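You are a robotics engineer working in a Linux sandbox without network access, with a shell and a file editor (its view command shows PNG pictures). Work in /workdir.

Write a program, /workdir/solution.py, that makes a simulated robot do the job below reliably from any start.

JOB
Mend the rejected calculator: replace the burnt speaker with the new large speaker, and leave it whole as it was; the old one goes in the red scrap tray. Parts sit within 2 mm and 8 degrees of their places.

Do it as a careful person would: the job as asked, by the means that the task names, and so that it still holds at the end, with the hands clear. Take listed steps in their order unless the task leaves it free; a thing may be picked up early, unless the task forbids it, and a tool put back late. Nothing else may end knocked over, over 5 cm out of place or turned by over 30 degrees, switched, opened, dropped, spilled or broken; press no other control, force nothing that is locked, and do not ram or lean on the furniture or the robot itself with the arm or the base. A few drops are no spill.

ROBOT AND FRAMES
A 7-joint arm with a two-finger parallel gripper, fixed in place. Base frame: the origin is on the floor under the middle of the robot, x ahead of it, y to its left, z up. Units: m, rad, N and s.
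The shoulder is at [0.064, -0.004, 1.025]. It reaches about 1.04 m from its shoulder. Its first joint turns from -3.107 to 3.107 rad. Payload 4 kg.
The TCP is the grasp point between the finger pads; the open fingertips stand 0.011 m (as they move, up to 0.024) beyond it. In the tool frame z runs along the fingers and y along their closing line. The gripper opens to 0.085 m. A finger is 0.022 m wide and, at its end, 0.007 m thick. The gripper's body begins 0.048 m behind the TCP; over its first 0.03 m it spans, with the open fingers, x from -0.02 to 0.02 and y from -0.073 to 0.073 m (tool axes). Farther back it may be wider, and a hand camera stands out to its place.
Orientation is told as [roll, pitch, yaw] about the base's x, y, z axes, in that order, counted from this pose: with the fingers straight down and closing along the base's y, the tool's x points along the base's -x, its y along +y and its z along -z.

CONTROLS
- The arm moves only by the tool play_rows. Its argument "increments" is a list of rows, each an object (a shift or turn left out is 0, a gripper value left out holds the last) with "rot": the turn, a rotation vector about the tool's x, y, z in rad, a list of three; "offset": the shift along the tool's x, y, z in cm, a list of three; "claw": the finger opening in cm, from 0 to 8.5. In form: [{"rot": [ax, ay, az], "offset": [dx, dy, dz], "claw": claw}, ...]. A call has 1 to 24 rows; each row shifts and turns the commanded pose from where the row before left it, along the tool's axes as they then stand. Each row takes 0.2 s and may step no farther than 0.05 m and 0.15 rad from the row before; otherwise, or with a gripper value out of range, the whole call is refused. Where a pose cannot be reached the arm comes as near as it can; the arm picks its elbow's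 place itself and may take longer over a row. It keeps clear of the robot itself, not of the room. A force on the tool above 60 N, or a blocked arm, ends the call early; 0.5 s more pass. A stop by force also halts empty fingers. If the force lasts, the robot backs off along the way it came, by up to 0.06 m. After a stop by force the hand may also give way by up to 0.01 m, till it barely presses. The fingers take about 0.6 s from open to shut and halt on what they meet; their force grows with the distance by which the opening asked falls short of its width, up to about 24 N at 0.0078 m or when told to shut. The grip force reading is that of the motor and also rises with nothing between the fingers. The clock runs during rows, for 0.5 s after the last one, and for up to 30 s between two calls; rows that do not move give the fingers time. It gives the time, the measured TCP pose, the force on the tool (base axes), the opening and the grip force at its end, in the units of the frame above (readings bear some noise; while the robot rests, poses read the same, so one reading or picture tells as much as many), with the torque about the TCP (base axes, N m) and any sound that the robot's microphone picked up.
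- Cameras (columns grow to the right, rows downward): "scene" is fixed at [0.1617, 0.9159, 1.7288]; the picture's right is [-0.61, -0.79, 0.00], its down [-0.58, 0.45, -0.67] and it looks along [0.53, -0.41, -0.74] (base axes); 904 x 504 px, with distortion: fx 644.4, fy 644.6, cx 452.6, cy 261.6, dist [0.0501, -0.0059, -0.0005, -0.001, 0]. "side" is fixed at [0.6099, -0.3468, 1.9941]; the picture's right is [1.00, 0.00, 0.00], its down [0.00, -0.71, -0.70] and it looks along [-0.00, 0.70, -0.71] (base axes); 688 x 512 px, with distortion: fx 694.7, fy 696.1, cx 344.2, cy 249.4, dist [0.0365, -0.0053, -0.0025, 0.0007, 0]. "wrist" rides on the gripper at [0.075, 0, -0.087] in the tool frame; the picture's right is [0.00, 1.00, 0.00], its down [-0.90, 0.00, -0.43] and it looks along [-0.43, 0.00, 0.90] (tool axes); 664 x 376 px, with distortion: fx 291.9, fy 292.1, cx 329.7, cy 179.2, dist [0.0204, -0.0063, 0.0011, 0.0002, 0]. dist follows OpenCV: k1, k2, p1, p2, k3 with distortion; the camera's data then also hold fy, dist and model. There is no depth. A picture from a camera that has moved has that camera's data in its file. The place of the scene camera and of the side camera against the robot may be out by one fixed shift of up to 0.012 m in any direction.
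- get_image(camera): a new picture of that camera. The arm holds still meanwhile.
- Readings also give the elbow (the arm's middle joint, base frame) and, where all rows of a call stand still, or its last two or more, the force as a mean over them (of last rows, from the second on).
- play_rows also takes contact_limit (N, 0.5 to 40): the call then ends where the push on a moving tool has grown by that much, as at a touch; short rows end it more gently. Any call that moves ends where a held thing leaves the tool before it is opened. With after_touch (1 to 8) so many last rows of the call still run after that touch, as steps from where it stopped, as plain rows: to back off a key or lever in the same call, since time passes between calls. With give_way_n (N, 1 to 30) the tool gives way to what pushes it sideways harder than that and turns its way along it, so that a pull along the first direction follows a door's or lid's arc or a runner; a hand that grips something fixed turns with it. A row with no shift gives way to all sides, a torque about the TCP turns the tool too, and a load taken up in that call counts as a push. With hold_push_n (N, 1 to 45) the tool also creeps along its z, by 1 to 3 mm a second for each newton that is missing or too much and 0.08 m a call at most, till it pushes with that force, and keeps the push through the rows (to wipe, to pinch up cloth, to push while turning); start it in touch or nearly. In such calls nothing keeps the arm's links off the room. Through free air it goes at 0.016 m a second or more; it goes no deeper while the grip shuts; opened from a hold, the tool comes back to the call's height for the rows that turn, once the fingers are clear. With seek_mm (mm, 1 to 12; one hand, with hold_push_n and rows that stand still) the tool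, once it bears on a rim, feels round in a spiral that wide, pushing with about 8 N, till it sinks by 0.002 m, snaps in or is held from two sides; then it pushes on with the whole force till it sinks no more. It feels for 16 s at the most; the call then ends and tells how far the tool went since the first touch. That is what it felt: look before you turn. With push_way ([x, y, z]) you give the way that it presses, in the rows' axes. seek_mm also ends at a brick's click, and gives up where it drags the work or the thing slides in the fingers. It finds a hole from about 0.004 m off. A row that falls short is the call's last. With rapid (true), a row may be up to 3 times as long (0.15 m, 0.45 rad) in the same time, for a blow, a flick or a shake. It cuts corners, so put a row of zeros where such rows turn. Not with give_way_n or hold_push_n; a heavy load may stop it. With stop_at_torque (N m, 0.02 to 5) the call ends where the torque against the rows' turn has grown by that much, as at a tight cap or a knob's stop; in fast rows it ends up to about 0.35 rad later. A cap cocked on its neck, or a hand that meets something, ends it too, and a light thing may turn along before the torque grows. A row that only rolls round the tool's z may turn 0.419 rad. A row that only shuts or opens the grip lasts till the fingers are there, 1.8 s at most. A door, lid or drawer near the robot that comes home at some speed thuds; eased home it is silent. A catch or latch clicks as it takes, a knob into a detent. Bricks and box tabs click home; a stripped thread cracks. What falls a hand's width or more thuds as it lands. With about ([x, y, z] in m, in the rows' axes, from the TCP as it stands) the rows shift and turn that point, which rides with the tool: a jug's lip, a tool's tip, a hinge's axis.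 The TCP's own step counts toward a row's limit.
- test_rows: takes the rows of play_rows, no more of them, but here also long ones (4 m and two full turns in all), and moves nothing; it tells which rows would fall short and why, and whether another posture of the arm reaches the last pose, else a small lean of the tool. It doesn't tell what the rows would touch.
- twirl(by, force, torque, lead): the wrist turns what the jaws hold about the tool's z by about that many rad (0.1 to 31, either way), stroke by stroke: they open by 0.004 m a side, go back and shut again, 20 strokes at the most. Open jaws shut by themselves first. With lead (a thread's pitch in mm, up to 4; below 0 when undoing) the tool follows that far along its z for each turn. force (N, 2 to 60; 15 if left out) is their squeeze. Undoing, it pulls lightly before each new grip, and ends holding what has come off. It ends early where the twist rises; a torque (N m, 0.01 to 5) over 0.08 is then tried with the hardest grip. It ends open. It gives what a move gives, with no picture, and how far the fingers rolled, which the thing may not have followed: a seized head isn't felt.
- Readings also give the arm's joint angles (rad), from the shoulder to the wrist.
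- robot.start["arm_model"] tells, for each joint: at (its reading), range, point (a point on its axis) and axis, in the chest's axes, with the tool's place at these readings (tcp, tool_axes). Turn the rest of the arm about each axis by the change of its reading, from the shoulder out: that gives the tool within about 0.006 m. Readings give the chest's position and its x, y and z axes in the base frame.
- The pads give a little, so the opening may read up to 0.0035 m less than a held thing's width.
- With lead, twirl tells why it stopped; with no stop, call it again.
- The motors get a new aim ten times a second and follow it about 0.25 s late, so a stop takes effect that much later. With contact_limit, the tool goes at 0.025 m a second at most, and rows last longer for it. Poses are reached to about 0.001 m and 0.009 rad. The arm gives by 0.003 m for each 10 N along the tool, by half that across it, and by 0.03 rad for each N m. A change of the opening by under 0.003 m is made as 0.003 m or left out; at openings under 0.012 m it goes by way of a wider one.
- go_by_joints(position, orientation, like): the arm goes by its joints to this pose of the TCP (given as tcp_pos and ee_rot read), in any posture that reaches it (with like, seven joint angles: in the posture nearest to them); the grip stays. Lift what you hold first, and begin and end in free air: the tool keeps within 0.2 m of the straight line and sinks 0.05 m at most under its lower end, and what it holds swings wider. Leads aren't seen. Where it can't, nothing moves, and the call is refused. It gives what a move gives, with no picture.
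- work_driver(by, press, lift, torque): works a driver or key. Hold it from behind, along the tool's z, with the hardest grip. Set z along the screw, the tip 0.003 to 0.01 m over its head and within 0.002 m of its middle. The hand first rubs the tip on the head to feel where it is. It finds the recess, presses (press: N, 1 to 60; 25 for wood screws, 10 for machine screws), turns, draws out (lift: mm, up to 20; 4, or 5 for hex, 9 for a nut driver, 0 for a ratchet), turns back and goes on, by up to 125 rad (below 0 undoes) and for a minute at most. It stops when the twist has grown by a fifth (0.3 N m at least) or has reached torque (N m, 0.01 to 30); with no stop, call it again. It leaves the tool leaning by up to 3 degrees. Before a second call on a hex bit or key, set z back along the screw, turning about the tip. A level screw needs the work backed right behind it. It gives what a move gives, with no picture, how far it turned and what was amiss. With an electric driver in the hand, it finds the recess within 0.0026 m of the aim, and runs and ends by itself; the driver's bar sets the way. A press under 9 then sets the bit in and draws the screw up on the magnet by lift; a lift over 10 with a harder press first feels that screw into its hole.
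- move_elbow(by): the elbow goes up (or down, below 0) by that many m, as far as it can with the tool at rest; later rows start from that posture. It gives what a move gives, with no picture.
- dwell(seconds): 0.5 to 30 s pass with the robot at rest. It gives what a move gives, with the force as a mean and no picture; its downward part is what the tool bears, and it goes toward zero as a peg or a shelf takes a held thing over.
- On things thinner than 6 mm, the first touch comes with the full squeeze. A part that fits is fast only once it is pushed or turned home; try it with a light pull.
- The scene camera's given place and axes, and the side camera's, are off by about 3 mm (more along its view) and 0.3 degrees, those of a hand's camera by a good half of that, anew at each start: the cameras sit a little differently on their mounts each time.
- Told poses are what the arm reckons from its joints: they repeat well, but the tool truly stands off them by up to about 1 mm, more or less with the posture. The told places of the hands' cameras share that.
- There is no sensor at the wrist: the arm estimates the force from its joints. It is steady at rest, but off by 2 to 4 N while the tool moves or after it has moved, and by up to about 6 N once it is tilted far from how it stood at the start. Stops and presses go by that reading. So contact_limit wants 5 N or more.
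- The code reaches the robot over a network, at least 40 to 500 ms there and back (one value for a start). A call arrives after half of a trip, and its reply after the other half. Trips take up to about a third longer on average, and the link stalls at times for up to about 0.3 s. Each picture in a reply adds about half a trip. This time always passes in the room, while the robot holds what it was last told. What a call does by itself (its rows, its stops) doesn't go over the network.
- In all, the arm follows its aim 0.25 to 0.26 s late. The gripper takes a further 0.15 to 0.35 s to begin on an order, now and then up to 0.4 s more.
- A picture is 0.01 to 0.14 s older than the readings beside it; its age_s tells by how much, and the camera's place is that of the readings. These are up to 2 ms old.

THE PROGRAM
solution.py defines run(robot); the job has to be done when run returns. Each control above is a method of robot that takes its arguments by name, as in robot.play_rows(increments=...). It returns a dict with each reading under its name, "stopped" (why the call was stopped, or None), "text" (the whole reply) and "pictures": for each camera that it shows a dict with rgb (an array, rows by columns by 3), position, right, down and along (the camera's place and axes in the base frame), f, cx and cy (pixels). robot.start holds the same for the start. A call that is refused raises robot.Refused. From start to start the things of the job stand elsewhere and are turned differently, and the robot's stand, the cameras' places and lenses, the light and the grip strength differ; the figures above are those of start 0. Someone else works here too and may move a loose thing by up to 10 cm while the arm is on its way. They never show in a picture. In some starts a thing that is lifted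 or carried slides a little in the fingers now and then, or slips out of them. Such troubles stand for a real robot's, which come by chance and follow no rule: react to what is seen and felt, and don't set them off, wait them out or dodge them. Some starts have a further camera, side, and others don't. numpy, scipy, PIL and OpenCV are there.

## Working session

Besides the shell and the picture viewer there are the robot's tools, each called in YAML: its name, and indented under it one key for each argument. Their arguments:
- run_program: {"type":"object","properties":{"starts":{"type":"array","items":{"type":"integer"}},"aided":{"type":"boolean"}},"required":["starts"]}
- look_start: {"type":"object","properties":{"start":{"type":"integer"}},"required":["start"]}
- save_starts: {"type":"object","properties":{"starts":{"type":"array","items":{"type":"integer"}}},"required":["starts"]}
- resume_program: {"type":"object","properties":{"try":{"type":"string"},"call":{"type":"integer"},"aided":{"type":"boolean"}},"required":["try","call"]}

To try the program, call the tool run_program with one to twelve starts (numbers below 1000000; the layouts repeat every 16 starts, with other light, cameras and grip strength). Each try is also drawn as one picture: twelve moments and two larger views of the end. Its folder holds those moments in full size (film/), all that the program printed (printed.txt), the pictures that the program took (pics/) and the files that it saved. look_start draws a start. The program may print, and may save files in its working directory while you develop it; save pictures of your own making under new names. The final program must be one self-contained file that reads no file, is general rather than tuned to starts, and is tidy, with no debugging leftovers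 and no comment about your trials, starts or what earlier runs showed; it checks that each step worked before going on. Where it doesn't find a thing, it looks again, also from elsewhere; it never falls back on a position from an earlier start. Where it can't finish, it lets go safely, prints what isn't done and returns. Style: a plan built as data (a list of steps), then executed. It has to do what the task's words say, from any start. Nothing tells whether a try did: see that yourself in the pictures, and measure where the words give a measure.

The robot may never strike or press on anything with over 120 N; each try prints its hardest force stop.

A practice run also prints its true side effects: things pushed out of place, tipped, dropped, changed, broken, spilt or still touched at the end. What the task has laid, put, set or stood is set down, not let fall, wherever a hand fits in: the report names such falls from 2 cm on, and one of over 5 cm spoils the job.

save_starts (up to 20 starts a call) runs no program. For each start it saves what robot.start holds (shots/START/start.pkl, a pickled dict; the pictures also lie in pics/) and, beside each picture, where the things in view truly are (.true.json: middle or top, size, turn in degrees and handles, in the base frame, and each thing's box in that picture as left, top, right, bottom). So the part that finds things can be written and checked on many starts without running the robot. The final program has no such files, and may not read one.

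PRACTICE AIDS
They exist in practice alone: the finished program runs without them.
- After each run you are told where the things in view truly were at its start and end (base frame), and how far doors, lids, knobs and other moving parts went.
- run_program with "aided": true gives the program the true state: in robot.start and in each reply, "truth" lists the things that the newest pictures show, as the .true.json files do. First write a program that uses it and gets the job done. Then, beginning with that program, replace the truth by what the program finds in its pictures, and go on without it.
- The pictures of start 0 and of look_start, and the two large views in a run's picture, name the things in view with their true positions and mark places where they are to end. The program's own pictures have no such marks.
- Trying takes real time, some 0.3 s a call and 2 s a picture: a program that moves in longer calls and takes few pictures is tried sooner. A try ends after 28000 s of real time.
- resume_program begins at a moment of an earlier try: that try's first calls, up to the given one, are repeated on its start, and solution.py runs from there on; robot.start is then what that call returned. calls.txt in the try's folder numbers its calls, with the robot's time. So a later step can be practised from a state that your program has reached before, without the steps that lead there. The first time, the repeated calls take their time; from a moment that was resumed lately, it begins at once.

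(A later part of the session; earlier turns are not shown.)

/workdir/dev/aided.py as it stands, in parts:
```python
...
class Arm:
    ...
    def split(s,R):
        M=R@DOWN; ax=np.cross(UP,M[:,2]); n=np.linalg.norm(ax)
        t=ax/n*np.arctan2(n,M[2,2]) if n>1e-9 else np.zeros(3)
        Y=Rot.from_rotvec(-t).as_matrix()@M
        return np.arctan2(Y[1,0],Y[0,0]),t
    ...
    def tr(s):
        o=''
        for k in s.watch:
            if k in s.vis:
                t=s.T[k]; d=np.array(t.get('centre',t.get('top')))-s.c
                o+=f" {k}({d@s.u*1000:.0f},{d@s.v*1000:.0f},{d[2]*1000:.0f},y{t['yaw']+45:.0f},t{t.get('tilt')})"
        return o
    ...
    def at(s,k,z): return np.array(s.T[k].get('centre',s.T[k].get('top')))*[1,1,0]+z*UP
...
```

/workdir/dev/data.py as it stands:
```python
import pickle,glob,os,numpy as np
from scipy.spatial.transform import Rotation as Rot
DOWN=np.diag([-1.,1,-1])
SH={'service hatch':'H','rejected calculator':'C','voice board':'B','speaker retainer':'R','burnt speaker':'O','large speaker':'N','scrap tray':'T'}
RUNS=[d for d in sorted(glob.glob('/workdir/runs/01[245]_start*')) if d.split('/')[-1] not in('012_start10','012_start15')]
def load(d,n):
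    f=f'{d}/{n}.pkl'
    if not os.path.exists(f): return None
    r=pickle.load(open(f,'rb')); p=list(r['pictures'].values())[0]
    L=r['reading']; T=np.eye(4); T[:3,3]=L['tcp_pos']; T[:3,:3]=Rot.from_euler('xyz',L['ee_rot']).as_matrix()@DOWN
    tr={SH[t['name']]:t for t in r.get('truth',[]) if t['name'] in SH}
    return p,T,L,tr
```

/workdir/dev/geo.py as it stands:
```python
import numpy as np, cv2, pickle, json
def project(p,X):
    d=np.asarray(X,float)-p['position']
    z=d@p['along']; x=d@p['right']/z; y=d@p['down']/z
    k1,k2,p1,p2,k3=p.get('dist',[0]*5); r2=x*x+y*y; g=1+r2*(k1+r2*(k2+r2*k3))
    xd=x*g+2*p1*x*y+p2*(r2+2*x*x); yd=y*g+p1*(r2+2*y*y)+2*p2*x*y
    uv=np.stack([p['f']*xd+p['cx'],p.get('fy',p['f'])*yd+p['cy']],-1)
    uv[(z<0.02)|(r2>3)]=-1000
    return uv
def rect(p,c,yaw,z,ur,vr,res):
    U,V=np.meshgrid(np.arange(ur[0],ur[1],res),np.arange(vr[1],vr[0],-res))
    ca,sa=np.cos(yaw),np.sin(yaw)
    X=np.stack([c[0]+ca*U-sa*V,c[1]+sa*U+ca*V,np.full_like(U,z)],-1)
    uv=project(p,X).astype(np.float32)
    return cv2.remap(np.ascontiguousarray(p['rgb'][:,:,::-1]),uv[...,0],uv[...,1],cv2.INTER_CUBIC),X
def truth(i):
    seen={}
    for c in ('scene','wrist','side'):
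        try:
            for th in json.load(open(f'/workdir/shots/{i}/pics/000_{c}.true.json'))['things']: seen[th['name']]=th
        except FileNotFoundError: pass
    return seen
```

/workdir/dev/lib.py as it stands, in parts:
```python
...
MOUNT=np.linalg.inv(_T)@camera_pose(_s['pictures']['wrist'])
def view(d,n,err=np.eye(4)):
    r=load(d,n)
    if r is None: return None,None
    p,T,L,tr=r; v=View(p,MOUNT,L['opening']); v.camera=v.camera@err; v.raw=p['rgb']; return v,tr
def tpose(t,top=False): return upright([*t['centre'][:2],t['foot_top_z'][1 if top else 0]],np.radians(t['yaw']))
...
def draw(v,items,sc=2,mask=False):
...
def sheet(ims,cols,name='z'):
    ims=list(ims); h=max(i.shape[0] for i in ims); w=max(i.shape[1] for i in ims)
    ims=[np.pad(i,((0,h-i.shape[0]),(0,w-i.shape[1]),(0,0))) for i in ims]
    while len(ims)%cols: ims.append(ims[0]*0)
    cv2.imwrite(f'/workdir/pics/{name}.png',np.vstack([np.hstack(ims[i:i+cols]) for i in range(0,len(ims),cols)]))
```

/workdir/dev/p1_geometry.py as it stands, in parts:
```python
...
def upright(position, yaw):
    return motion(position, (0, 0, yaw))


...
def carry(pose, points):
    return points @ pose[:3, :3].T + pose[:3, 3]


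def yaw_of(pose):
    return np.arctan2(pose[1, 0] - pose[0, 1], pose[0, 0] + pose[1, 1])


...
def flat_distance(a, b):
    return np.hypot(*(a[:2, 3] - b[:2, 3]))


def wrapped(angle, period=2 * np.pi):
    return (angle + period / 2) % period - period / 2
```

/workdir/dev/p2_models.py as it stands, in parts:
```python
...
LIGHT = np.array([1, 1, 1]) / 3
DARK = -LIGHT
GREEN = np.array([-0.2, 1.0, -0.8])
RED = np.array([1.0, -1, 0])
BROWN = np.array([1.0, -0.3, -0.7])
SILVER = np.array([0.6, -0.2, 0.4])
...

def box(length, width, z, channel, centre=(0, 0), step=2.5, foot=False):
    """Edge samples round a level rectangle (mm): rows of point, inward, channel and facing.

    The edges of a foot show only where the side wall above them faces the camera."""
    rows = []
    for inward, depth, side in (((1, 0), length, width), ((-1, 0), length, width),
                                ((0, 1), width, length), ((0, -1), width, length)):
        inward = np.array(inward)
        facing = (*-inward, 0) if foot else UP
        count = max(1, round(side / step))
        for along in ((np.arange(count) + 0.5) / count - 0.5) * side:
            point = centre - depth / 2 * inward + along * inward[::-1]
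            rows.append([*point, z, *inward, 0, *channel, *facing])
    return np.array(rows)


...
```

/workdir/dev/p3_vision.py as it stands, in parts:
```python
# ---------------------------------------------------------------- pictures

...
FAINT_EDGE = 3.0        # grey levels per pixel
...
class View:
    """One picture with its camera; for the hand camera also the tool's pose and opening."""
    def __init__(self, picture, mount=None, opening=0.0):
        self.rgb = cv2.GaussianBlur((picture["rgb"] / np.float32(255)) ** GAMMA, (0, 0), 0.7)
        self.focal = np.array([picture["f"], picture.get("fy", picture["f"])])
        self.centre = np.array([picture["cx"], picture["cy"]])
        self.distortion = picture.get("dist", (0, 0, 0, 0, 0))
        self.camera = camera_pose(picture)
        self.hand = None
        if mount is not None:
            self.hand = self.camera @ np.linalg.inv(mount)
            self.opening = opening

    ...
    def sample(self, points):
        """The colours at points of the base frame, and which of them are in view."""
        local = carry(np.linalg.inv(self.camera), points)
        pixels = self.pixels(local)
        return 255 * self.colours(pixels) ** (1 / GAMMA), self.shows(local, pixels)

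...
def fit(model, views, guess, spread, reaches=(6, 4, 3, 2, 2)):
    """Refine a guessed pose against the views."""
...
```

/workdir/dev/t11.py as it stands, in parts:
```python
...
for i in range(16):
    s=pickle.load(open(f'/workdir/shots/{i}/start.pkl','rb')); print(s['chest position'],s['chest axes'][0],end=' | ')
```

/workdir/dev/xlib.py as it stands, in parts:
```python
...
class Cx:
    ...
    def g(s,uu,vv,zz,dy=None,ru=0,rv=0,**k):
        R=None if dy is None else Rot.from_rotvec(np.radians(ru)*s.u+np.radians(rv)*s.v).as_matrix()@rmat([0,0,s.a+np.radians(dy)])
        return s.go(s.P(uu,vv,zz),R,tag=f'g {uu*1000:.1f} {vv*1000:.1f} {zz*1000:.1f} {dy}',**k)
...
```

View /workdir/pics/z.png

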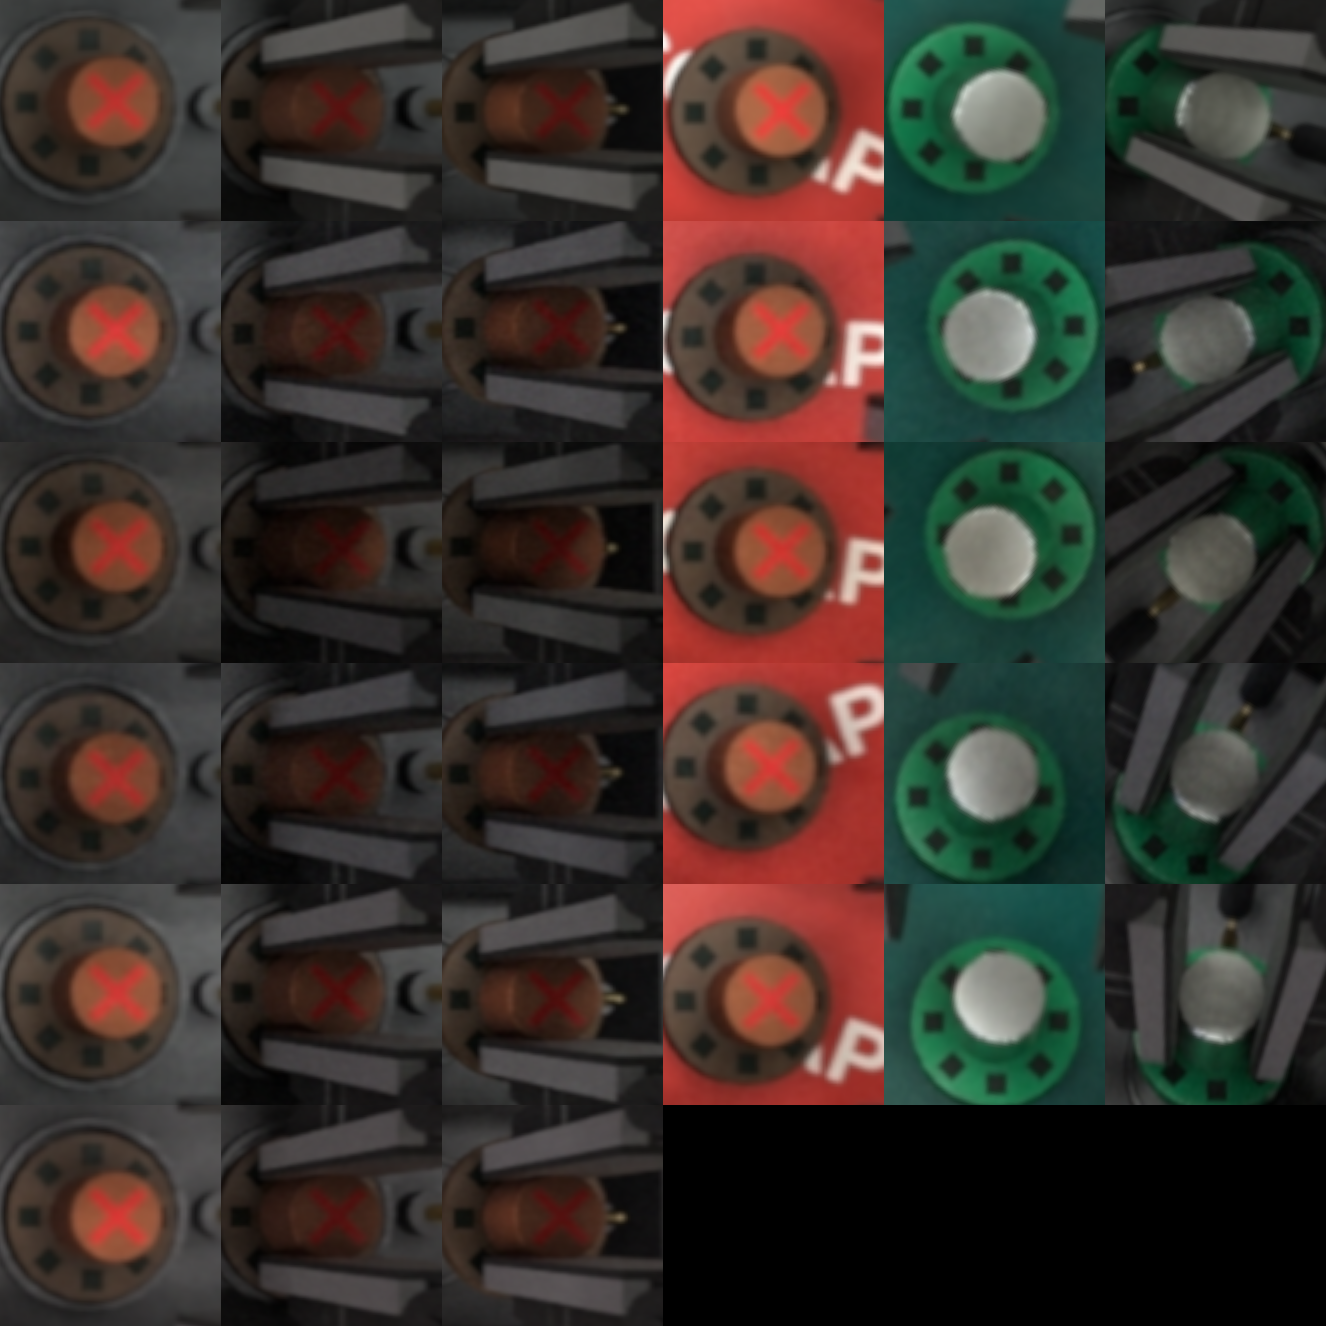

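```bash
cd /workdir/dev && python3 - <<'E'
s=open('p2_models.py').read()
i=s.index('def box(')
head=s[:i]
body='''def box(length, width, z, channel, centre=(0, 0), step=2.5, facing=UP):
    """Edge samples round a level rectangle (mm): rows of point, inward, channel and facing.

    A sample can be seen from the side that its facing points to."""
    rows = []
    for inward, depth, side in (((1, 0), length, width), ((-1, 0), length, width),
                                ((0, 1), width, length), ((0, -1), width, length)):
        inward = np.array(inward)
        count = max(1, round(side / step))
        for along in ((np.arange(count) + 0.5) / count - 0.5) * side:
            point = centre - depth / 2 * inward + along * inward[::-1]
            rows.append([*point, z, *inward, 0, *channel, *facing])
    return np.array(rows)


def ring(diameter, z, channel, centre=(0, 0), step=2.0):
    angles = np.linspace(0, 2 * np.pi, round(np.pi * diameter / step), endpoint=False)
    return np.array([[*(centre + diameter / 2 * out), z, *-out, 0, *channel, *UP]
                     for out in np.stack([np.cos(angles), np.sin(angles)], 1)])


def turned(outline, angle):
    rows = outline.reshape(-1, 4, 3).copy()
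    rows[:, (0, 1, 3)] = carry(upright((0, 0, 0), angle), rows[:, (0, 1, 3)])
    return rows.reshape(-1, 12)


def speaker_windows(channel):
    """The eight windows in a speaker's flange; the magnet hides those behind it."""
    window = box(4.5, 4.5, 4, channel, (13.3, 0), step=4, facing=(10, 0, 4.5))
    return [turned(window, k * np.pi / 4) for k in range(8)]


def burnt_cross():
    arm = box(6, 3, 14, RED, (4.7, 0), step=2)
    arm = arm[arm[:, 3] <= 0]
    return [turned(arm, (k + 0.5) * np.pi / 2) for k in range(4)]


def case_outline():
    """Along the fixture's walls the rim only counts where it hides the gap between the two."""
    rows = box(150.2, 125.2, 0, DARK, step=3)
    walled = np.abs(rows[:, :2]).min(axis=1) < 49
    rows[walled, 9:] = rows[walled, 3:6] - 0.1 * UP
    return rows


class Model:
    """The edges of a thing that looks the same again after a turn by `period`."""

    def __init__(self, period, *outlines):
        points, self.inward, self.channels, self.facing = np.split(np.concatenate(outlines), 4, axis=1)
        self.points = points * MM
        self.tangents = np.cross(UP, self.inward)
        self.period = period
        self.radius = np.hypot(*self.points[:, :2].T).max()

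    def faces(self, eye):
        return np.sum((eye - self.points) * self.facing, axis=1) > 0

    def layers(self):
        """The samples grouped by height and channel."""
        keys = np.column_stack([np.round(self.points[:, 2] / (2 * MM)), self.channels])
        return [np.all(keys == key, axis=1) for key in np.unique(keys, axis=0)]


@dataclass(eq=False)
class Thing:
    """Something on the bench; its pose is that of the middle of its foot."""
    name: str
    size: tuple
    model: Model


@dataclass(eq=False)
class Part(Thing):
    depth: float        # of its seat below the top of the case
    entry: float        # height over the seat at which it meets its pins or rim
    latched: bool
    grip_width: float
    grip_height: float  # of the fingertips over its foot
    fine_model: Model = None


# The case's pose is that of the middle of its top, with the reject label towards -y.
CASE_EDGES = [case_outline(), box(80, 17, 0.6, LIGHT, (0, -50), step=2)]
CASE = Model(2 * np.pi, *CASE_EDGES)
SHUT_CASE = Model(2 * np.pi, *CASE_EDGES, box(108.8, 70.8, -0.1, LIGHT, step=3))
CASE_SIZE = (0.150, 0.125, 0.040)
FIXTURE_SIZE = (0.210, 0.165)
TRAY_FLOOR = 0.004

RETAINER_HOLES = [ring(20.2, 10.2, DARK, step=1.3),
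                  *(ring(5.2, 10.2, DARK, (x, 0), step=1.3) for x in (-28.2, 28.2))]

TRAY = Thing("scrap tray", (0.110, 0.090, 0.025), Model(np.pi, box(110, 90, 25, RED, step=4)))
HATCH = Part(
    "hatch", (0.109, 0.071, 0.016),
    Model(np.pi, box(108.8, 70.8, 3.9, LIGHT), box(49, 11, 16, LIGHT, step=6)),
    depth=0.004, entry=0.004, latched=True, grip_width=0.012, grip_height=0.0045)
BOARD = Part(
    "voice board", (0.098, 0.036, 0.010),
    Model(np.pi, box(97.9, 35.6, 2.2, GREEN), box(31.8, 15.6, 10, SILVER, step=4),
          *(box(3.1, 3.9, 2.6, BROWN, (x, y), step=4) for x in range(-30, 31, 6) for y in (-14.1, 14.1)),
          *(box(10.6, 8.4, 3, -GREEN, (x, 0), step=4) for x in (-27, 27)),
          *(ring(5.3, 2.5, -GREEN, (x, 0)) for x in (-43.1, 43.1))),
    depth=0.014, entry=0.008, latched=True, grip_width=0.016, grip_height=0.0035)
RETAINER = Part(
    "retainer", (0.068, 0.028, 0.010),
    Model(np.pi, box(68.1, 27.8, 9.8, LIGHT, step=2), *RETAINER_HOLES),
    depth=0.026, entry=0.010, latched=True, grip_width=0.028, grip_height=0.0015,
    fine_model=Model(np.pi, *RETAINER_HOLES))
BURNT_SPEAKER = Part(
    "burnt speaker", (0.036, 0.036, 0.014),
    Model(np.pi / 2, ring(17.8, 14, BROWN, step=1.5), *burnt_cross(), *speaker_windows(DARK)),
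    depth=0.030, entry=0.005, latched=False, grip_width=0.018, grip_height=0.0045)
NEW_SPEAKER = Part(
    "new speaker", (0.036, 0.036, 0.014),
    Model(np.pi / 4, ring(35.8, 4, GREEN), ring(17.6, 14, SILVER), *speaker_windows(-GREEN)),
    depth=0.030, entry=0.005, latched=False, grip_width=0.018, grip_height=0.0045)


'''
open('p2_models.py','w').write(head+body)
s=open('p3_vision.py').read()
s=s.replace("self.hand","self.tool")
s+='''def edge_field(view, points, channel):
    """The direction of the picture's edges on a grid of points, faint edges counting less."""
    colours, shown = view.sample(points)
    grey = cv2.GaussianBlur((colours @ channel).astype(np.float32), (0, 0), 0.8)
    field = np.dstack([cv2.Sobel(grey, -1, 1, 0), cv2.Sobel(grey, -1, 0, 1)]) / 8
    field /= np.linalg.norm(field, axis=2, keepdims=True) + FAINT_EDGE
    return field * cv2.erode(shown.astype(np.uint8), np.ones((3, 3)))[..., None]


def candidates(model, view, centre, span, z, count=3):
    """The likeliest upright poses at height z within `span` of the centre, with their scores."""
    cell = max(model.radius / 22, 1.2 * MM)
    rim = int(model.radius / cell) + 2
    ticks = cell * np.arange(-int(span / cell) - rim, int(span / cell) + rim + 1)
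    grid = np.dstack([*np.meshgrid(ticks + centre[0], ticks + centre[1]), np.zeros((len(ticks),) * 2)])
    yaws = np.linspace(0, model.period, int(model.period * model.radius / (2 * cell)) + 1, endpoint=False)
    scores = np.zeros((len(yaws),) + (len(ticks) - 2 * rim,) * 2, np.float32)
    for layer in model.layers():
        points, inward = model.points[layer], model.inward[layer]
        field = edge_field(view, grid + (z + points[:, 2].mean()) * UP, model.channels[layer][0])
        for score, yaw in zip(scores, yaws):
            turn = upright((0, 0, 0), yaw)
            columns, rows, _ = np.round(carry(turn, points) / cell).astype(int).T + rim
            template = np.zeros((2 * rim + 1, 2 * rim + 1, 2), np.float32)
            np.add.at(template, (rows, columns), carry(turn, inward)[:, :2] / len(model.points))
            score += cv2.matchTemplate(field, template, cv2.TM_CCORR)
    best, found = scores.max(axis=0), []
    for _ in range(count):
        row, column = np.unravel_index(best.argmax(), best.shape)
        yaw = yaws[scores[:, row, column].argmax()]
        found.append((best[row, column], upright(grid[row + rim, column + rim] + z * UP, yaw)))
        cv2.circle(best, (int(column), int(row)), rim // 2, -1, cv2.FILLED)
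    return found


'''
open('p3_vision.py','w').write(s)
s=open('lib.py').read()
s+="\nTH={'H':HATCH,'B':BOARD,'R':RETAINER,'O':BURNT_SPEAKER,'N':NEW_SPEAKER,'T':TRAY}\n"
open('lib.py','w').write(s)
E
cat > t12.py <<'E'
from lib import *
from geo import truth
import time
for i in range(16):
    s=pickle.load(open(f'/workdir/shots/{i}/start.pkl','rb')); t=truth(i)['service hatch']; G=upright([*t['centre'][:2],0.8],-np.pi/4)
    o=f'{i:2d}'
    for cam,p in s['pictures'].items():
        v=View(p,MOUNT if cam=='wrist' else None,0.085); t0=time.time()
        c=sum([candidates(SHUT_CASE,v,(0.06,0),0.8,z,2) for z in(0.72,0.78,0.84,0.90)],[]); c.sort(key=lambda a:-a[0])
        r=[fit(SHUT_CASE,[v],P,[.02,.02,.03,.003,.003,.1],(8,6,4,3,2,2)) for _,P in c[:4]]
        k=int(np.argmax([a.match*min(a.seen,0.6) for a in r])); b=r[k]
        wrong=[(round(a.match,2),round(a.seen,2)) for a in r if flat_distance(a.pose,G)>0.06]
        o+=f" | {cam[:2]} sc {c[k][0]:.2f} m {b.match:.2f} s {b.seen:.2f} e {(np.linalg.inv(G)@b.pose)[:3,3]*1000//1} {wrapped(yaw_of(b.pose)+np.pi/4)/DEG:.0f} w{max(wrong,default='')}".replace('np.float64','')
    print(o,round(time.time()-t0,1))
E
python3 t12.py
```

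```text
 0 | sc sc 0.59 m 0.95 s 0.84 e [-2.  7.  6.] 0 w | wr sc 0.47 m 0.89 s 0.78 e [ 0. -2. -3.] 0 w((0.39), (0.84)) | si sc 0.55 m 0.88 s 0.84 e [-4.  5. -3.] -0 w((0.37), (0.84)) 7.1
 1 | sc sc 0.58 m 0.86 s 0.84 e [ 0. -5. -1.] -0 w((0.36), (0.84)) | wr sc 0.33 m 0.82 s 0.84 e [ 4.  2. -6.] 0 w((0.31), (0.84)) | si sc 0.63 m 0.92 s 0.84 e [ 0. -3. -1.] 0 w((0.36), (0.84)) 6.9
 2 | sc sc 0.45 m 0.87 s 0.84 e [ 7. 10. -2.] -1 w((0.34), (0.84)) | wr sc 0.37 m 0.58 s 0.60 e [  0. -24.   2.] -0 w((0.44), (0.84)) | si sc 0.49 m 0.93 s 0.84 e [7. 0. 3.] -0 w((0.4), (0.84)) 7.6
 3 | sc sc 0.65 m 0.92 s 0.84 e [ 6.  3. -4.] -0 w | wr sc 0.42 m 0.38 s 0.71 e [283.   6. -24.] -169 w((0.38), (0.71)) | si sc 0.59 m 0.93 s 0.84 e [ 1. -3. -3.] 0 w((0.35), (0.84)) 6.7
 4 | sc sc 0.58 m 0.92 s 0.84 e [ 2. -5.  0.] -0 w((0.4), (0.84)) | wr sc 0.29 m 0.39 s 0.71 e [212. -24.  31.] -136 w((0.39), (0.71)) | si sc 0.59 m 0.92 s 0.84 e [5. 1. 0.] 0 w((0.35), (0.84)) 6.2
 5 | sc sc 0.53 m 0.87 s 0.84 e [ 2.  0. -4.] -0 w((0.33), (0.84)) | wr sc 0.35 m 0.85 s 0.80 e [ 2.  4. -8.] 0 w | si sc 0.66 m 0.96 s 0.84 e [ 3. -2.  3.] -0 w 6.4
 6 | sc sc 0.54 m 0.89 s 0.84 e [0. 0. 2.] 1 w((0.41), (0.84)) | wr sc 0.43 m 0.82 s 0.84 e [ 3.  2. -7.] 0 w((0.37), (0.84)) | si sc 0.55 m 0.84 s 0.84 e [ -8.  10. -18.] -0 w((0.39), (0.84)) 6.3
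 7 | sc sc 0.41 m 0.84 s 0.84 e [ 2. -2. -6.] 0 w((0.31), (0.84)) | wr sc 0.32 m 0.49 s 0.55 e [ -2. -43. -34.] -180 w((0.47), (0.42)) | si sc 0.48 m 0.92 s 0.84 e [ 8.  2. -2.] -0 w((0.34), (0.84)) 6.5
 8 | sc sc 0.65 m 0.92 s 0.84 e [ 5.  6. -4.] -0 w | wr sc 0.39 m 0.89 s 0.60 e [-3.  0. -2.] -0 w((0.47), (0.65)) | si sc 0.56 m 0.85 s 0.84 e [-6.  4. -3.] 0 w((0.41), (0.84)) 6.9
 9 | sc sc 0.56 m 0.92 s 0.84 e [-6. -1.  3.] 0 w((0.25), (0.83)) | wr sc 0.48 m 0.86 s 0.69 e [ 0. -2. -5.] -0 w((0.41), (0.84)) | si sc 0.54 m 0.94 s 0.84 e [-7. -1.  2.] -0 w((0.41), (0.84)) 6.6
10 | sc sc 0.54 m 0.87 s 0.84 e [-3. -1.  2.] 0 w((0.34), (0.84)) | wr sc 0.35 m 0.44 s 0.76 e [258. -29. -38.] 166 w((0.44), (0.76)) | si sc 0.55 m 0.96 s 0.84 e [5. 3. 3.] -0 w((0.33), (0.84)) 6.7
11 | sc sc 0.45 m 0.86 s 0.84 e [-8.  4.  0.] -0 w((0.34), (0.84)) | wr sc 0.59 m 0.89 s 0.84 e [-1.  1. -5.] 0 w((0.37), (0.84)) | si sc 0.53 m 0.91 s 0.76 e [-7. -1.  2.] 0 w((0.39), (0.84)) 6.3
12 | sc sc 0.40 m 0.85 s 0.84 e [-3.  1.  4.] -0 w | wr sc 0.41 m 0.73 s 0.84 e [-1.  0. -7.] 0 w((0.48), (0.84)) | si sc 0.50 m 0.83 s 0.84 e [3. 8. 1.] 0 w((0.32), (0.84)) 6.4
13 | sc sc 0.59 m 0.86 s 0.84 e [-4.  3.  4.] 0 w((0.4), (0.84)) | wr sc 0.60 m 0.90 s 0.79 e [-1.  3. -4.] -0 w((0.31), (0.76)) | si sc 0.56 m 0.84 s 0.84 e [ 3.  5. -3.] 0 w((0.27), (0.76)) 6.1
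14 | sc sc 0.43 m 0.87 s 0.84 e [-6. -2.  0.] 0 w | wr sc 0.48 m 0.82 s 0.84 e [ 4.  1. -5.] 0 w((0.38), (0.84)) | si sc 0.45 m 0.92 s 0.76 e [-4. -1. -6.] -0 w((0.31), (0.84)) 6.1
15 | sc sc 0.67 m 0.94 s 0.76 e [-11.  -6.  -1.] -0 w((0.45), (0.76)) | wr sc 0.38 m 0.38 s 0.84 e [175. -58. -37.] 180 w((0.38), (0.84)) | si sc 0.63 m 0.94 s 0.84 e [0. 1. 1.] -0 w((0.34), (0.84)) 6.1
```

```bash
cd /workdir/dev && cat > t13.py <<'E'
from lib import *
import time,collections,sys
cal=pickle.load(open('cal.pkl','rb'))
res=collections.defaultdict(list); t0=time.time()
tests={'N':['s0','s1','s2','N0','N1','N4','R5'],'T':['s0','s1','s2','O3','O4','R5'],'O':['s0','s2','O0','O4','N0','lost_a','lost_b','R5'],'H':['s0','s2','H0','H4','H5','H9','R5','O4'],'B':['s0','B0','B4','B5','B9','R5','N0'],'R':['s0','s2','R0','R4','R5','R9','B5','N4']}
for k,names in tests.items():
  for n in names:
    for d in RUNS:
        C,err=cal[d]; v,tr=view(d,n,err)
        if v is None: continue
        th=TH[k]; G=tpose(tr[k]) if k in tr else None
        z=G[2,3] if G is not None else 0.76
        ctr=v.tool[:2,3]+0.0
        c=candidates(th.model,v,ctr,0.25 if n[0]=='s' else 0.15,z,3)
        r=[fit(th.model,[v],P,[.005,.005,.001,.003,.003,.2],(5,4,3,2,2)) for _,P in c]
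        good=[(a.match,a.seen,sc,flat_distance(a.pose,G)*1000,abs(wrapped(yaw_of(a.pose)-yaw_of(G),np.pi/4))/DEG) for a,(sc,_) in zip(r,c) if G is not None and flat_distance(a.pose,G)<0.005]
        bad=[(a.match if a.seen>0.35 else 0,sc) for a,(sc,_) in zip(r,c) if G is None or flat_distance(a.pose,G)>=0.005]
        res[k,n].append((G is not None,max(good) if good else None,np.max(bad,axis=0) if bad else (0,0)))
    R=res[k,n]; g=np.array([a[1] for a in R if a[1] is not None]); b=np.array([a[2] for a in R])
    print(k,n,'inview',sum(a[0] for a in R),'found',len(g),*((' min m,seen,sc',g.min(0)[:3],'med',np.median(g,0)[:3],'maxerr',g.max(0)[3:]) if len(g) else ()),'false m,sc',b.max(0),round(time.time()-t0)); sys.stdout.flush()
E
timeout 570 python3 t13.py
```

```text
N s0 inview 18 found 18  min m,seen,sc [0.9  0.9  0.47] med [0.94 0.93 0.56] maxerr [3.15 0.65] false m,sc [0.31 0.31] 5
N s1 inview 18 found 7  min m,seen,sc [0.8  0.89 0.34] med [0.83 0.9  0.42] maxerr [4.   3.32] false m,sc [0.22 0.26] 10
N s2 inview 18 found 16  min m,seen,sc [0.75 0.61 0.41] med [0.96 1.   0.67] maxerr [2.81 0.66] false m,sc [0.26 0.26] 15
N N0 inview 17 found 17  min m,seen,sc [0.92 0.96 0.62] med [0.96 0.97 0.73] maxerr [2.23 0.73] false m,sc [0.46 0.5 ] 18
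N N1 inview 17 found 17  min m,seen,sc [0.82 0.9  0.61] med [0.96 0.93 0.71] maxerr [2.16 0.86] false m,sc [0.43 0.44] 22
N N4 inview 17 found 17  min m,seen,sc [0.65 0.93 0.69] med [0.94 0.93 0.72] maxerr [2.67 2.24] false m,sc [0.35 0.27] 25
N R5 inview 17 found 0 false m,sc [0.22 0.26] 28
T s0 inview 18 found 18  min m,seen,sc [0.85 0.96 0.8 ] med [0.92 1.   0.86] maxerr [2.65 0.63] false m,sc [0.6  0.54] 30
T s1 inview 2 found 0 false m,sc [0.73 0.67] 32
T s2 inview 18 found 18  min m,seen,sc [0.89 1.   0.89] med [0.9  1.   0.91] maxerr [2.26 0.64] false m,sc [0.41 0.56] 34
T O3 inview 17 found 17  min m,seen,sc [0.63 0.77 0.65] med [0.83 0.79 0.68] maxerr [2.08 0.74] false m,sc [0.57 0.55] 35
T O4 inview 17 found 17  min m,seen,sc [0.68 0.74 0.65] med [0.81 0.81 0.69] maxerr [2.09 0.57] false m,sc [0.61 0.54] 36
T R5 inview 2 found 0 false m,sc [0.47 0.5 ] 38
O s0 inview 0 found 0 false m,sc [0.64 0.52] 45
O s2 inview 0 found 0 false m,sc [0.59 0.6 ] 53
O O0 inview 18 found 18  min m,seen,sc [0.79 0.95 0.66] med [0.87 0.96 0.68] maxerr [2.01 0.51] false m,sc [0.37 0.52] 58
O O4 inview 17 found 17  min m,seen,sc [0.86 0.92 0.7 ] med [0.89 0.96 0.71] maxerr [1.88 0.66] false m,sc [0.48 0.54] 63
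O N0 inview 17 found 13  min m,seen,sc [0.29 0.87 0.27] med [0.69 0.88 0.46] maxerr [ 4.43 22.28] false m,sc [0.52 0.58] 68
O lost_a inview 1 found 1  min m,seen,sc [0.79 1.   0.64] med [0.79 1.   0.64] maxerr [1.23 1.01] false m,sc [0.5  0.44] 68
O lost_b inview 1 found 1  min m,seen,sc [0.77 1.   0.63] med [0.77 1.   0.63] maxerr [1.35 0.91] false m,sc [0.55 0.53] 69
O R5 inview 0 found 0 false m,sc [0.22 0.3 ] 73
H s0 inview 18 found 18  min m,seen,sc [0.98 1.   0.81] med [0.99 1.   0.83] maxerr [2.43 0.48] false m,sc [0.69 0.73] 77
H s2 inview 18 found 0 false m,sc [0.63 0.79] 81
H H0 inview 18 found 18  min m,seen,sc [0.89 0.74 0.45] med [0.92 0.76 0.5 ] maxerr [1.95 0.52] false m,sc [0.58 0.44] 83
H H4 inview 18 found 18  min m,seen,sc [0.97 0.76 0.6 ] med [0.98 0.77 0.62] maxerr [1.87 0.64] false m,sc [0.51 0.51] 86
H H5 inview 14 found 14  min m,seen,sc [0.98 0.76 0.61] med [0.98 0.77 0.63] maxerr [1.76 0.56] false m,sc [0.49 0.5 ] 88
H H9 inview 13 found 12  min m,seen,sc [0.89 0.74 0.45] med [0.91 0.74 0.49] maxerr [1.11 0.38] false m,sc [0.64 0.48] 89
H R5 inview 17 found 17  min m,seen,sc [0.94 1.   0.85] med [0.97 1.   0.87] maxerr [1.68 0.59] false m,sc [0.55 0.44] 92
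H O4 inview 17 found 0 false m,sc [0.52 0.56] 94
B s0 inview 0 found 0 false m,sc [0.38 0.22] 105
B B0 inview 18 found 18  min m,seen,sc [0.91 0.93 0.42] med [0.93 0.95 0.45] maxerr [1.88 0.55] false m,sc [0.34 0.21] 111
B B4 inview 18 found 18  min m,seen,sc [0.78 1.   0.43] med [0.83 1.   0.54] maxerr [2.31 0.74] false m,sc [0.41 0.24] 118
B B5 inview 14 found 14  min m,seen,sc [0.78 0.99 0.46] med [0.84 1.   0.54] maxerr [2.07 0.62] false m,sc [0.41 0.25] 123
B B9 inview 14 found 14  min m,seen,sc [0.92 0.9  0.42] med [0.94 0.93 0.44] maxerr [1.29 0.39] false m,sc [0.41 0.21] 128
B R5 inview 17 found 17  min m,seen,sc [0.82 0.93 0.52] med [0.86 0.96 0.56] maxerr [2.03 0.61] false m,sc [0.54 0.26] 134
B N0 inview 1 found 0 false m,sc [0.29 0.22] 140
R s0 inview 0 found 0 false m,sc [0.61 0.46] 152
R s2 inview 0 found 0 false m,sc [0.43 0.4 ] 164
R R0 inview 18 found 18  min m,seen,sc [0.97 1.   0.9 ] med [1.   1.   0.91] maxerr [2.46 0.48] false m,sc [0.36 0.44] 168
R R4 inview 18 found 18  min m,seen,sc [0.99 1.   0.89] med [1.   1.   0.92] maxerr [2.24 0.75] false m,sc [0.36 0.47] 172
R R5 inview 17 found 17  min m,seen,sc [0.98 1.   0.9 ] med [1.   1.   0.91] maxerr [2.28 0.61] false m,sc [0.37 0.46] 176
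R R9 inview 14 found 14  min m,seen,sc [0.92 1.   0.82] med [0.99 1.   0.85] maxerr [2.2  0.37] false m,sc [0.34 0.44] 179
R B5 inview 1 found 0 false m,sc [0.49 0.47] 182
R N4 inview 0 found 0 false m,sc [0.56 0.42] 186
```

```bash
cd /workdir/dev && cat > t14.py <<'E'
from lib import *
cal=pickle.load(open('cal.pkl','rb'))
L=[]
for k,n,true in(('T','O3',1),('T','O4',1),('T','s1',0),('N','N4',1),('H','s0',0),('H','s2',0),('O','s0',0),('R','s0',0),('H','H9',0)):
    R=[]
    for d in RUNS:
        C,err=cal[d]; v,tr=view(d,n,err)
        if v is None: continue
        th=TH[k]; G=tpose(tr[k]) if k in tr else None
        z=G[2,3] if G is not None else 0.76
        c=candidates(th.model,v,v.tool[:2,3],0.25 if n[0]=='s' else 0.15,z,3)
        for _,P in c:
            a=fit(th.model,[v],P,[.005,.005,.001,.003,.003,.2],(5,4,3,2,2))
            ok=G is not None and flat_distance(a.pose,G)<0.005
            if ok==true and a.seen>0.35: R.append((a.match*(1 if true else -1),d,v,a))
    m,d,v,a=min(R,key=lambda r:r[0]); im=draw(v,[(th.model,a.pose)],1); cv2.putText(im,f'{k} {n} {d[-7:]} {a.match:.2f} {a.seen:.2f}',(5,20),0,0.6,(255,255,0),2); L.append(im)
sheet(L,3)
E
python3 t14.py
```

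```text
(no output)
```

View /workdir/pics/z.png

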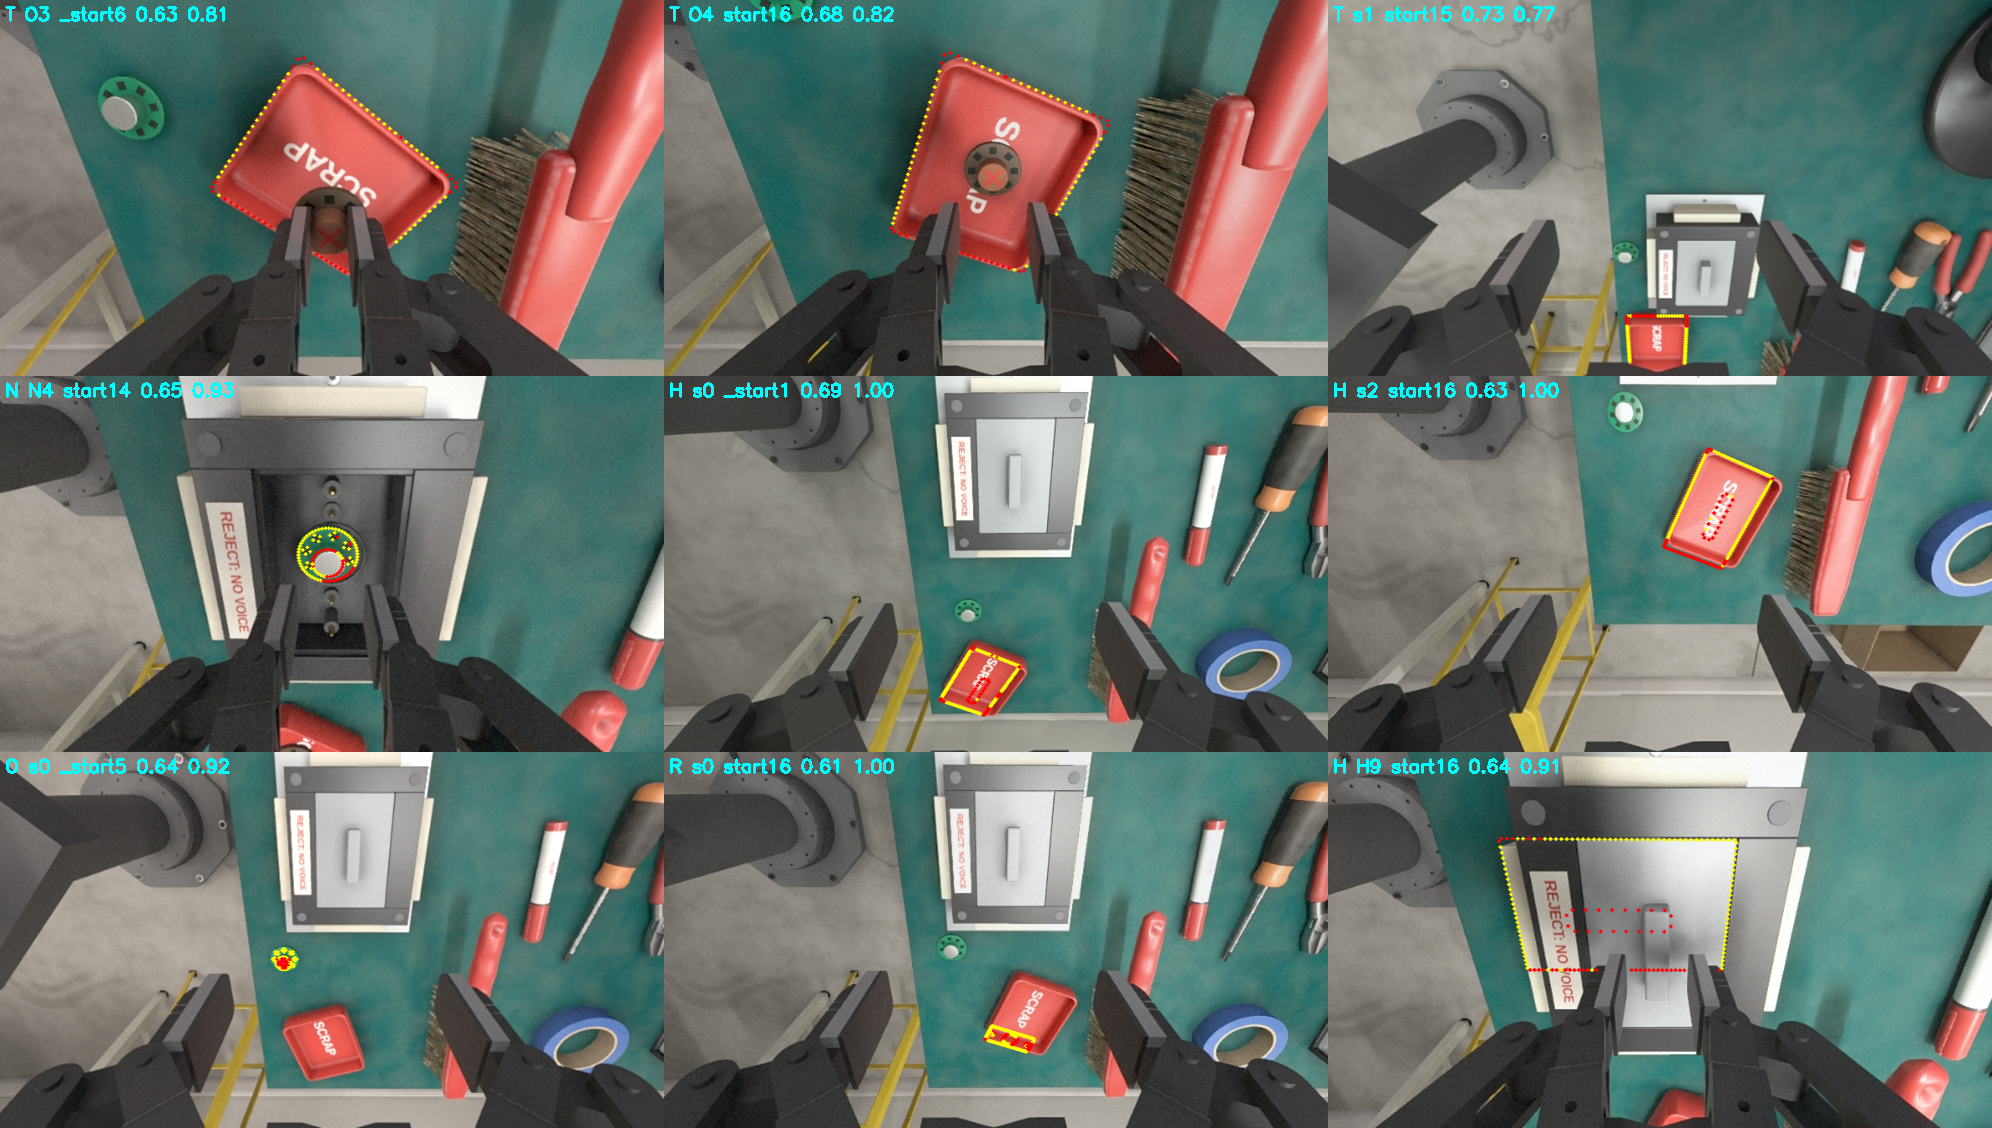

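```bash
cd /workdir/dev && cat > t15.py <<'E'
from lib import *
cal=pickle.load(open('cal.pkl','rb'))
first={'H':box(108.8, 70.8, 3.9, LIGHT),'B':box(97.9, 35.6, 2.2, GREEN),'R':box(68.1, 27.8, 9.8, LIGHT, step=2),'O':ring(17.8, 14, BROWN, step=1.5),'N':ring(35.8, 4, GREEN),'T':box(110, 90, 25, RED, step=4)}
tests={'N':['s0','s2','N0','N1','N2','N3','N4'],'T':['s0','s2','O3','O4'],'O':['O0','O1','O2','O4','lost_a'],'H':['s0','H0','H1','H4','H7','H9','R5'],'B':['B0','B1','B4','B7','B9','R5'],'R':['R0','R1','R4','R7','R9']}
for k,names in tests.items():
  o=k
  for n in names:
    R=[]
    for d in RUNS:
        C,err=cal[d]; v,tr=view(d,n,err)
        if v is None or k not in tr: continue
        a=fit(TH[k].model,[v],tpose(tr[k]) if k!='N' or n in('s0','s2','N0','N1') else upright(tpose(tr[k])[:3,3],-np.pi/4),[.003,.003,.001,.003,.003,.05])
        P=(first[k][:,:3]+2*first[k][:,3:6])*MM; c,ok=v.sample(carry(a.pose,P))
        if ok.sum(): R.append(np.median(((c[:,0]-c[:,1])/(c[:,0]+c[:,1]))[ok]))
    o+=f' {n} {min(R):.2f}..{max(R):.2f}'
  print(o)
D=[(view(d,n,cal[d][1])) for d in RUNS for n in('s0','s2','O3','O4')]; D=[(v,tr) for v,tr in D if v is not None and 'T' in tr]
for L,W,z in((110,90,25),(109,89,25),(111,91,25),(110,90,24),(110,90,23),(109,89,24),(111,91,24),(109.5,89.5,24.5)):
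    r=box(L,W,z,RED,step=4); r=r[(np.abs(r[:,:2])<(46,36)).any(1)]; M=Model(np.pi,r)
    m=[fit(M,[v],tpose(tr['T']),[.005,.005,.001,.003,.003,.1]).match for v,tr in D]; print(L,W,z,np.round([min(m),np.median(m)],2))
E
python3 t15.py
```

```text
N s0 -0.50..-0.37 s2 -0.49..-0.15 N0 -0.54..-0.28 N1 -0.52..-0.14 N2 -0.55..-0.06 N3 -0.64..-0.31 N4 -0.49..-0.34
T s0 0.42..0.49 s2 0.39..0.47 O3 0.45..0.53 O4 0.48..0.52
O O0 0.26..0.29 O1 0.23..0.30 O2 0.23..0.31 O4 0.25..0.29 lost_a 0.27..0.27
H s0 -0.02..0.01 H0 -0.02..0.01 H1 -0.02..0.01 H4 -0.02..0.01 H7 -0.02..0.01 H9 -0.02..0.01 R5 -0.02..0.01
B B0 -0.19..-0.15 B1 -0.23..-0.15 B4 -0.32..-0.11 B7 -0.29..-0.18 B9 -0.20..-0.13 R5 -0.25..-0.10
R R0 0.00..0.02 R1 0.01..0.03 R4 -0.00..0.03 R7 0.00..0.03 R9 0.00..0.02
110 90 25 [0.72 0.99]
109 89 25 [0.71 0.98]
111 91 25 [0.8  0.99]
110 90 24 [0.72 0.99]
110 90 23 [0.71 0.98]
109 89 24 [0.71 0.98]
111 91 24 [0.8  0.99]
109.5 89.5 24.5 [0.71 0.99]
```

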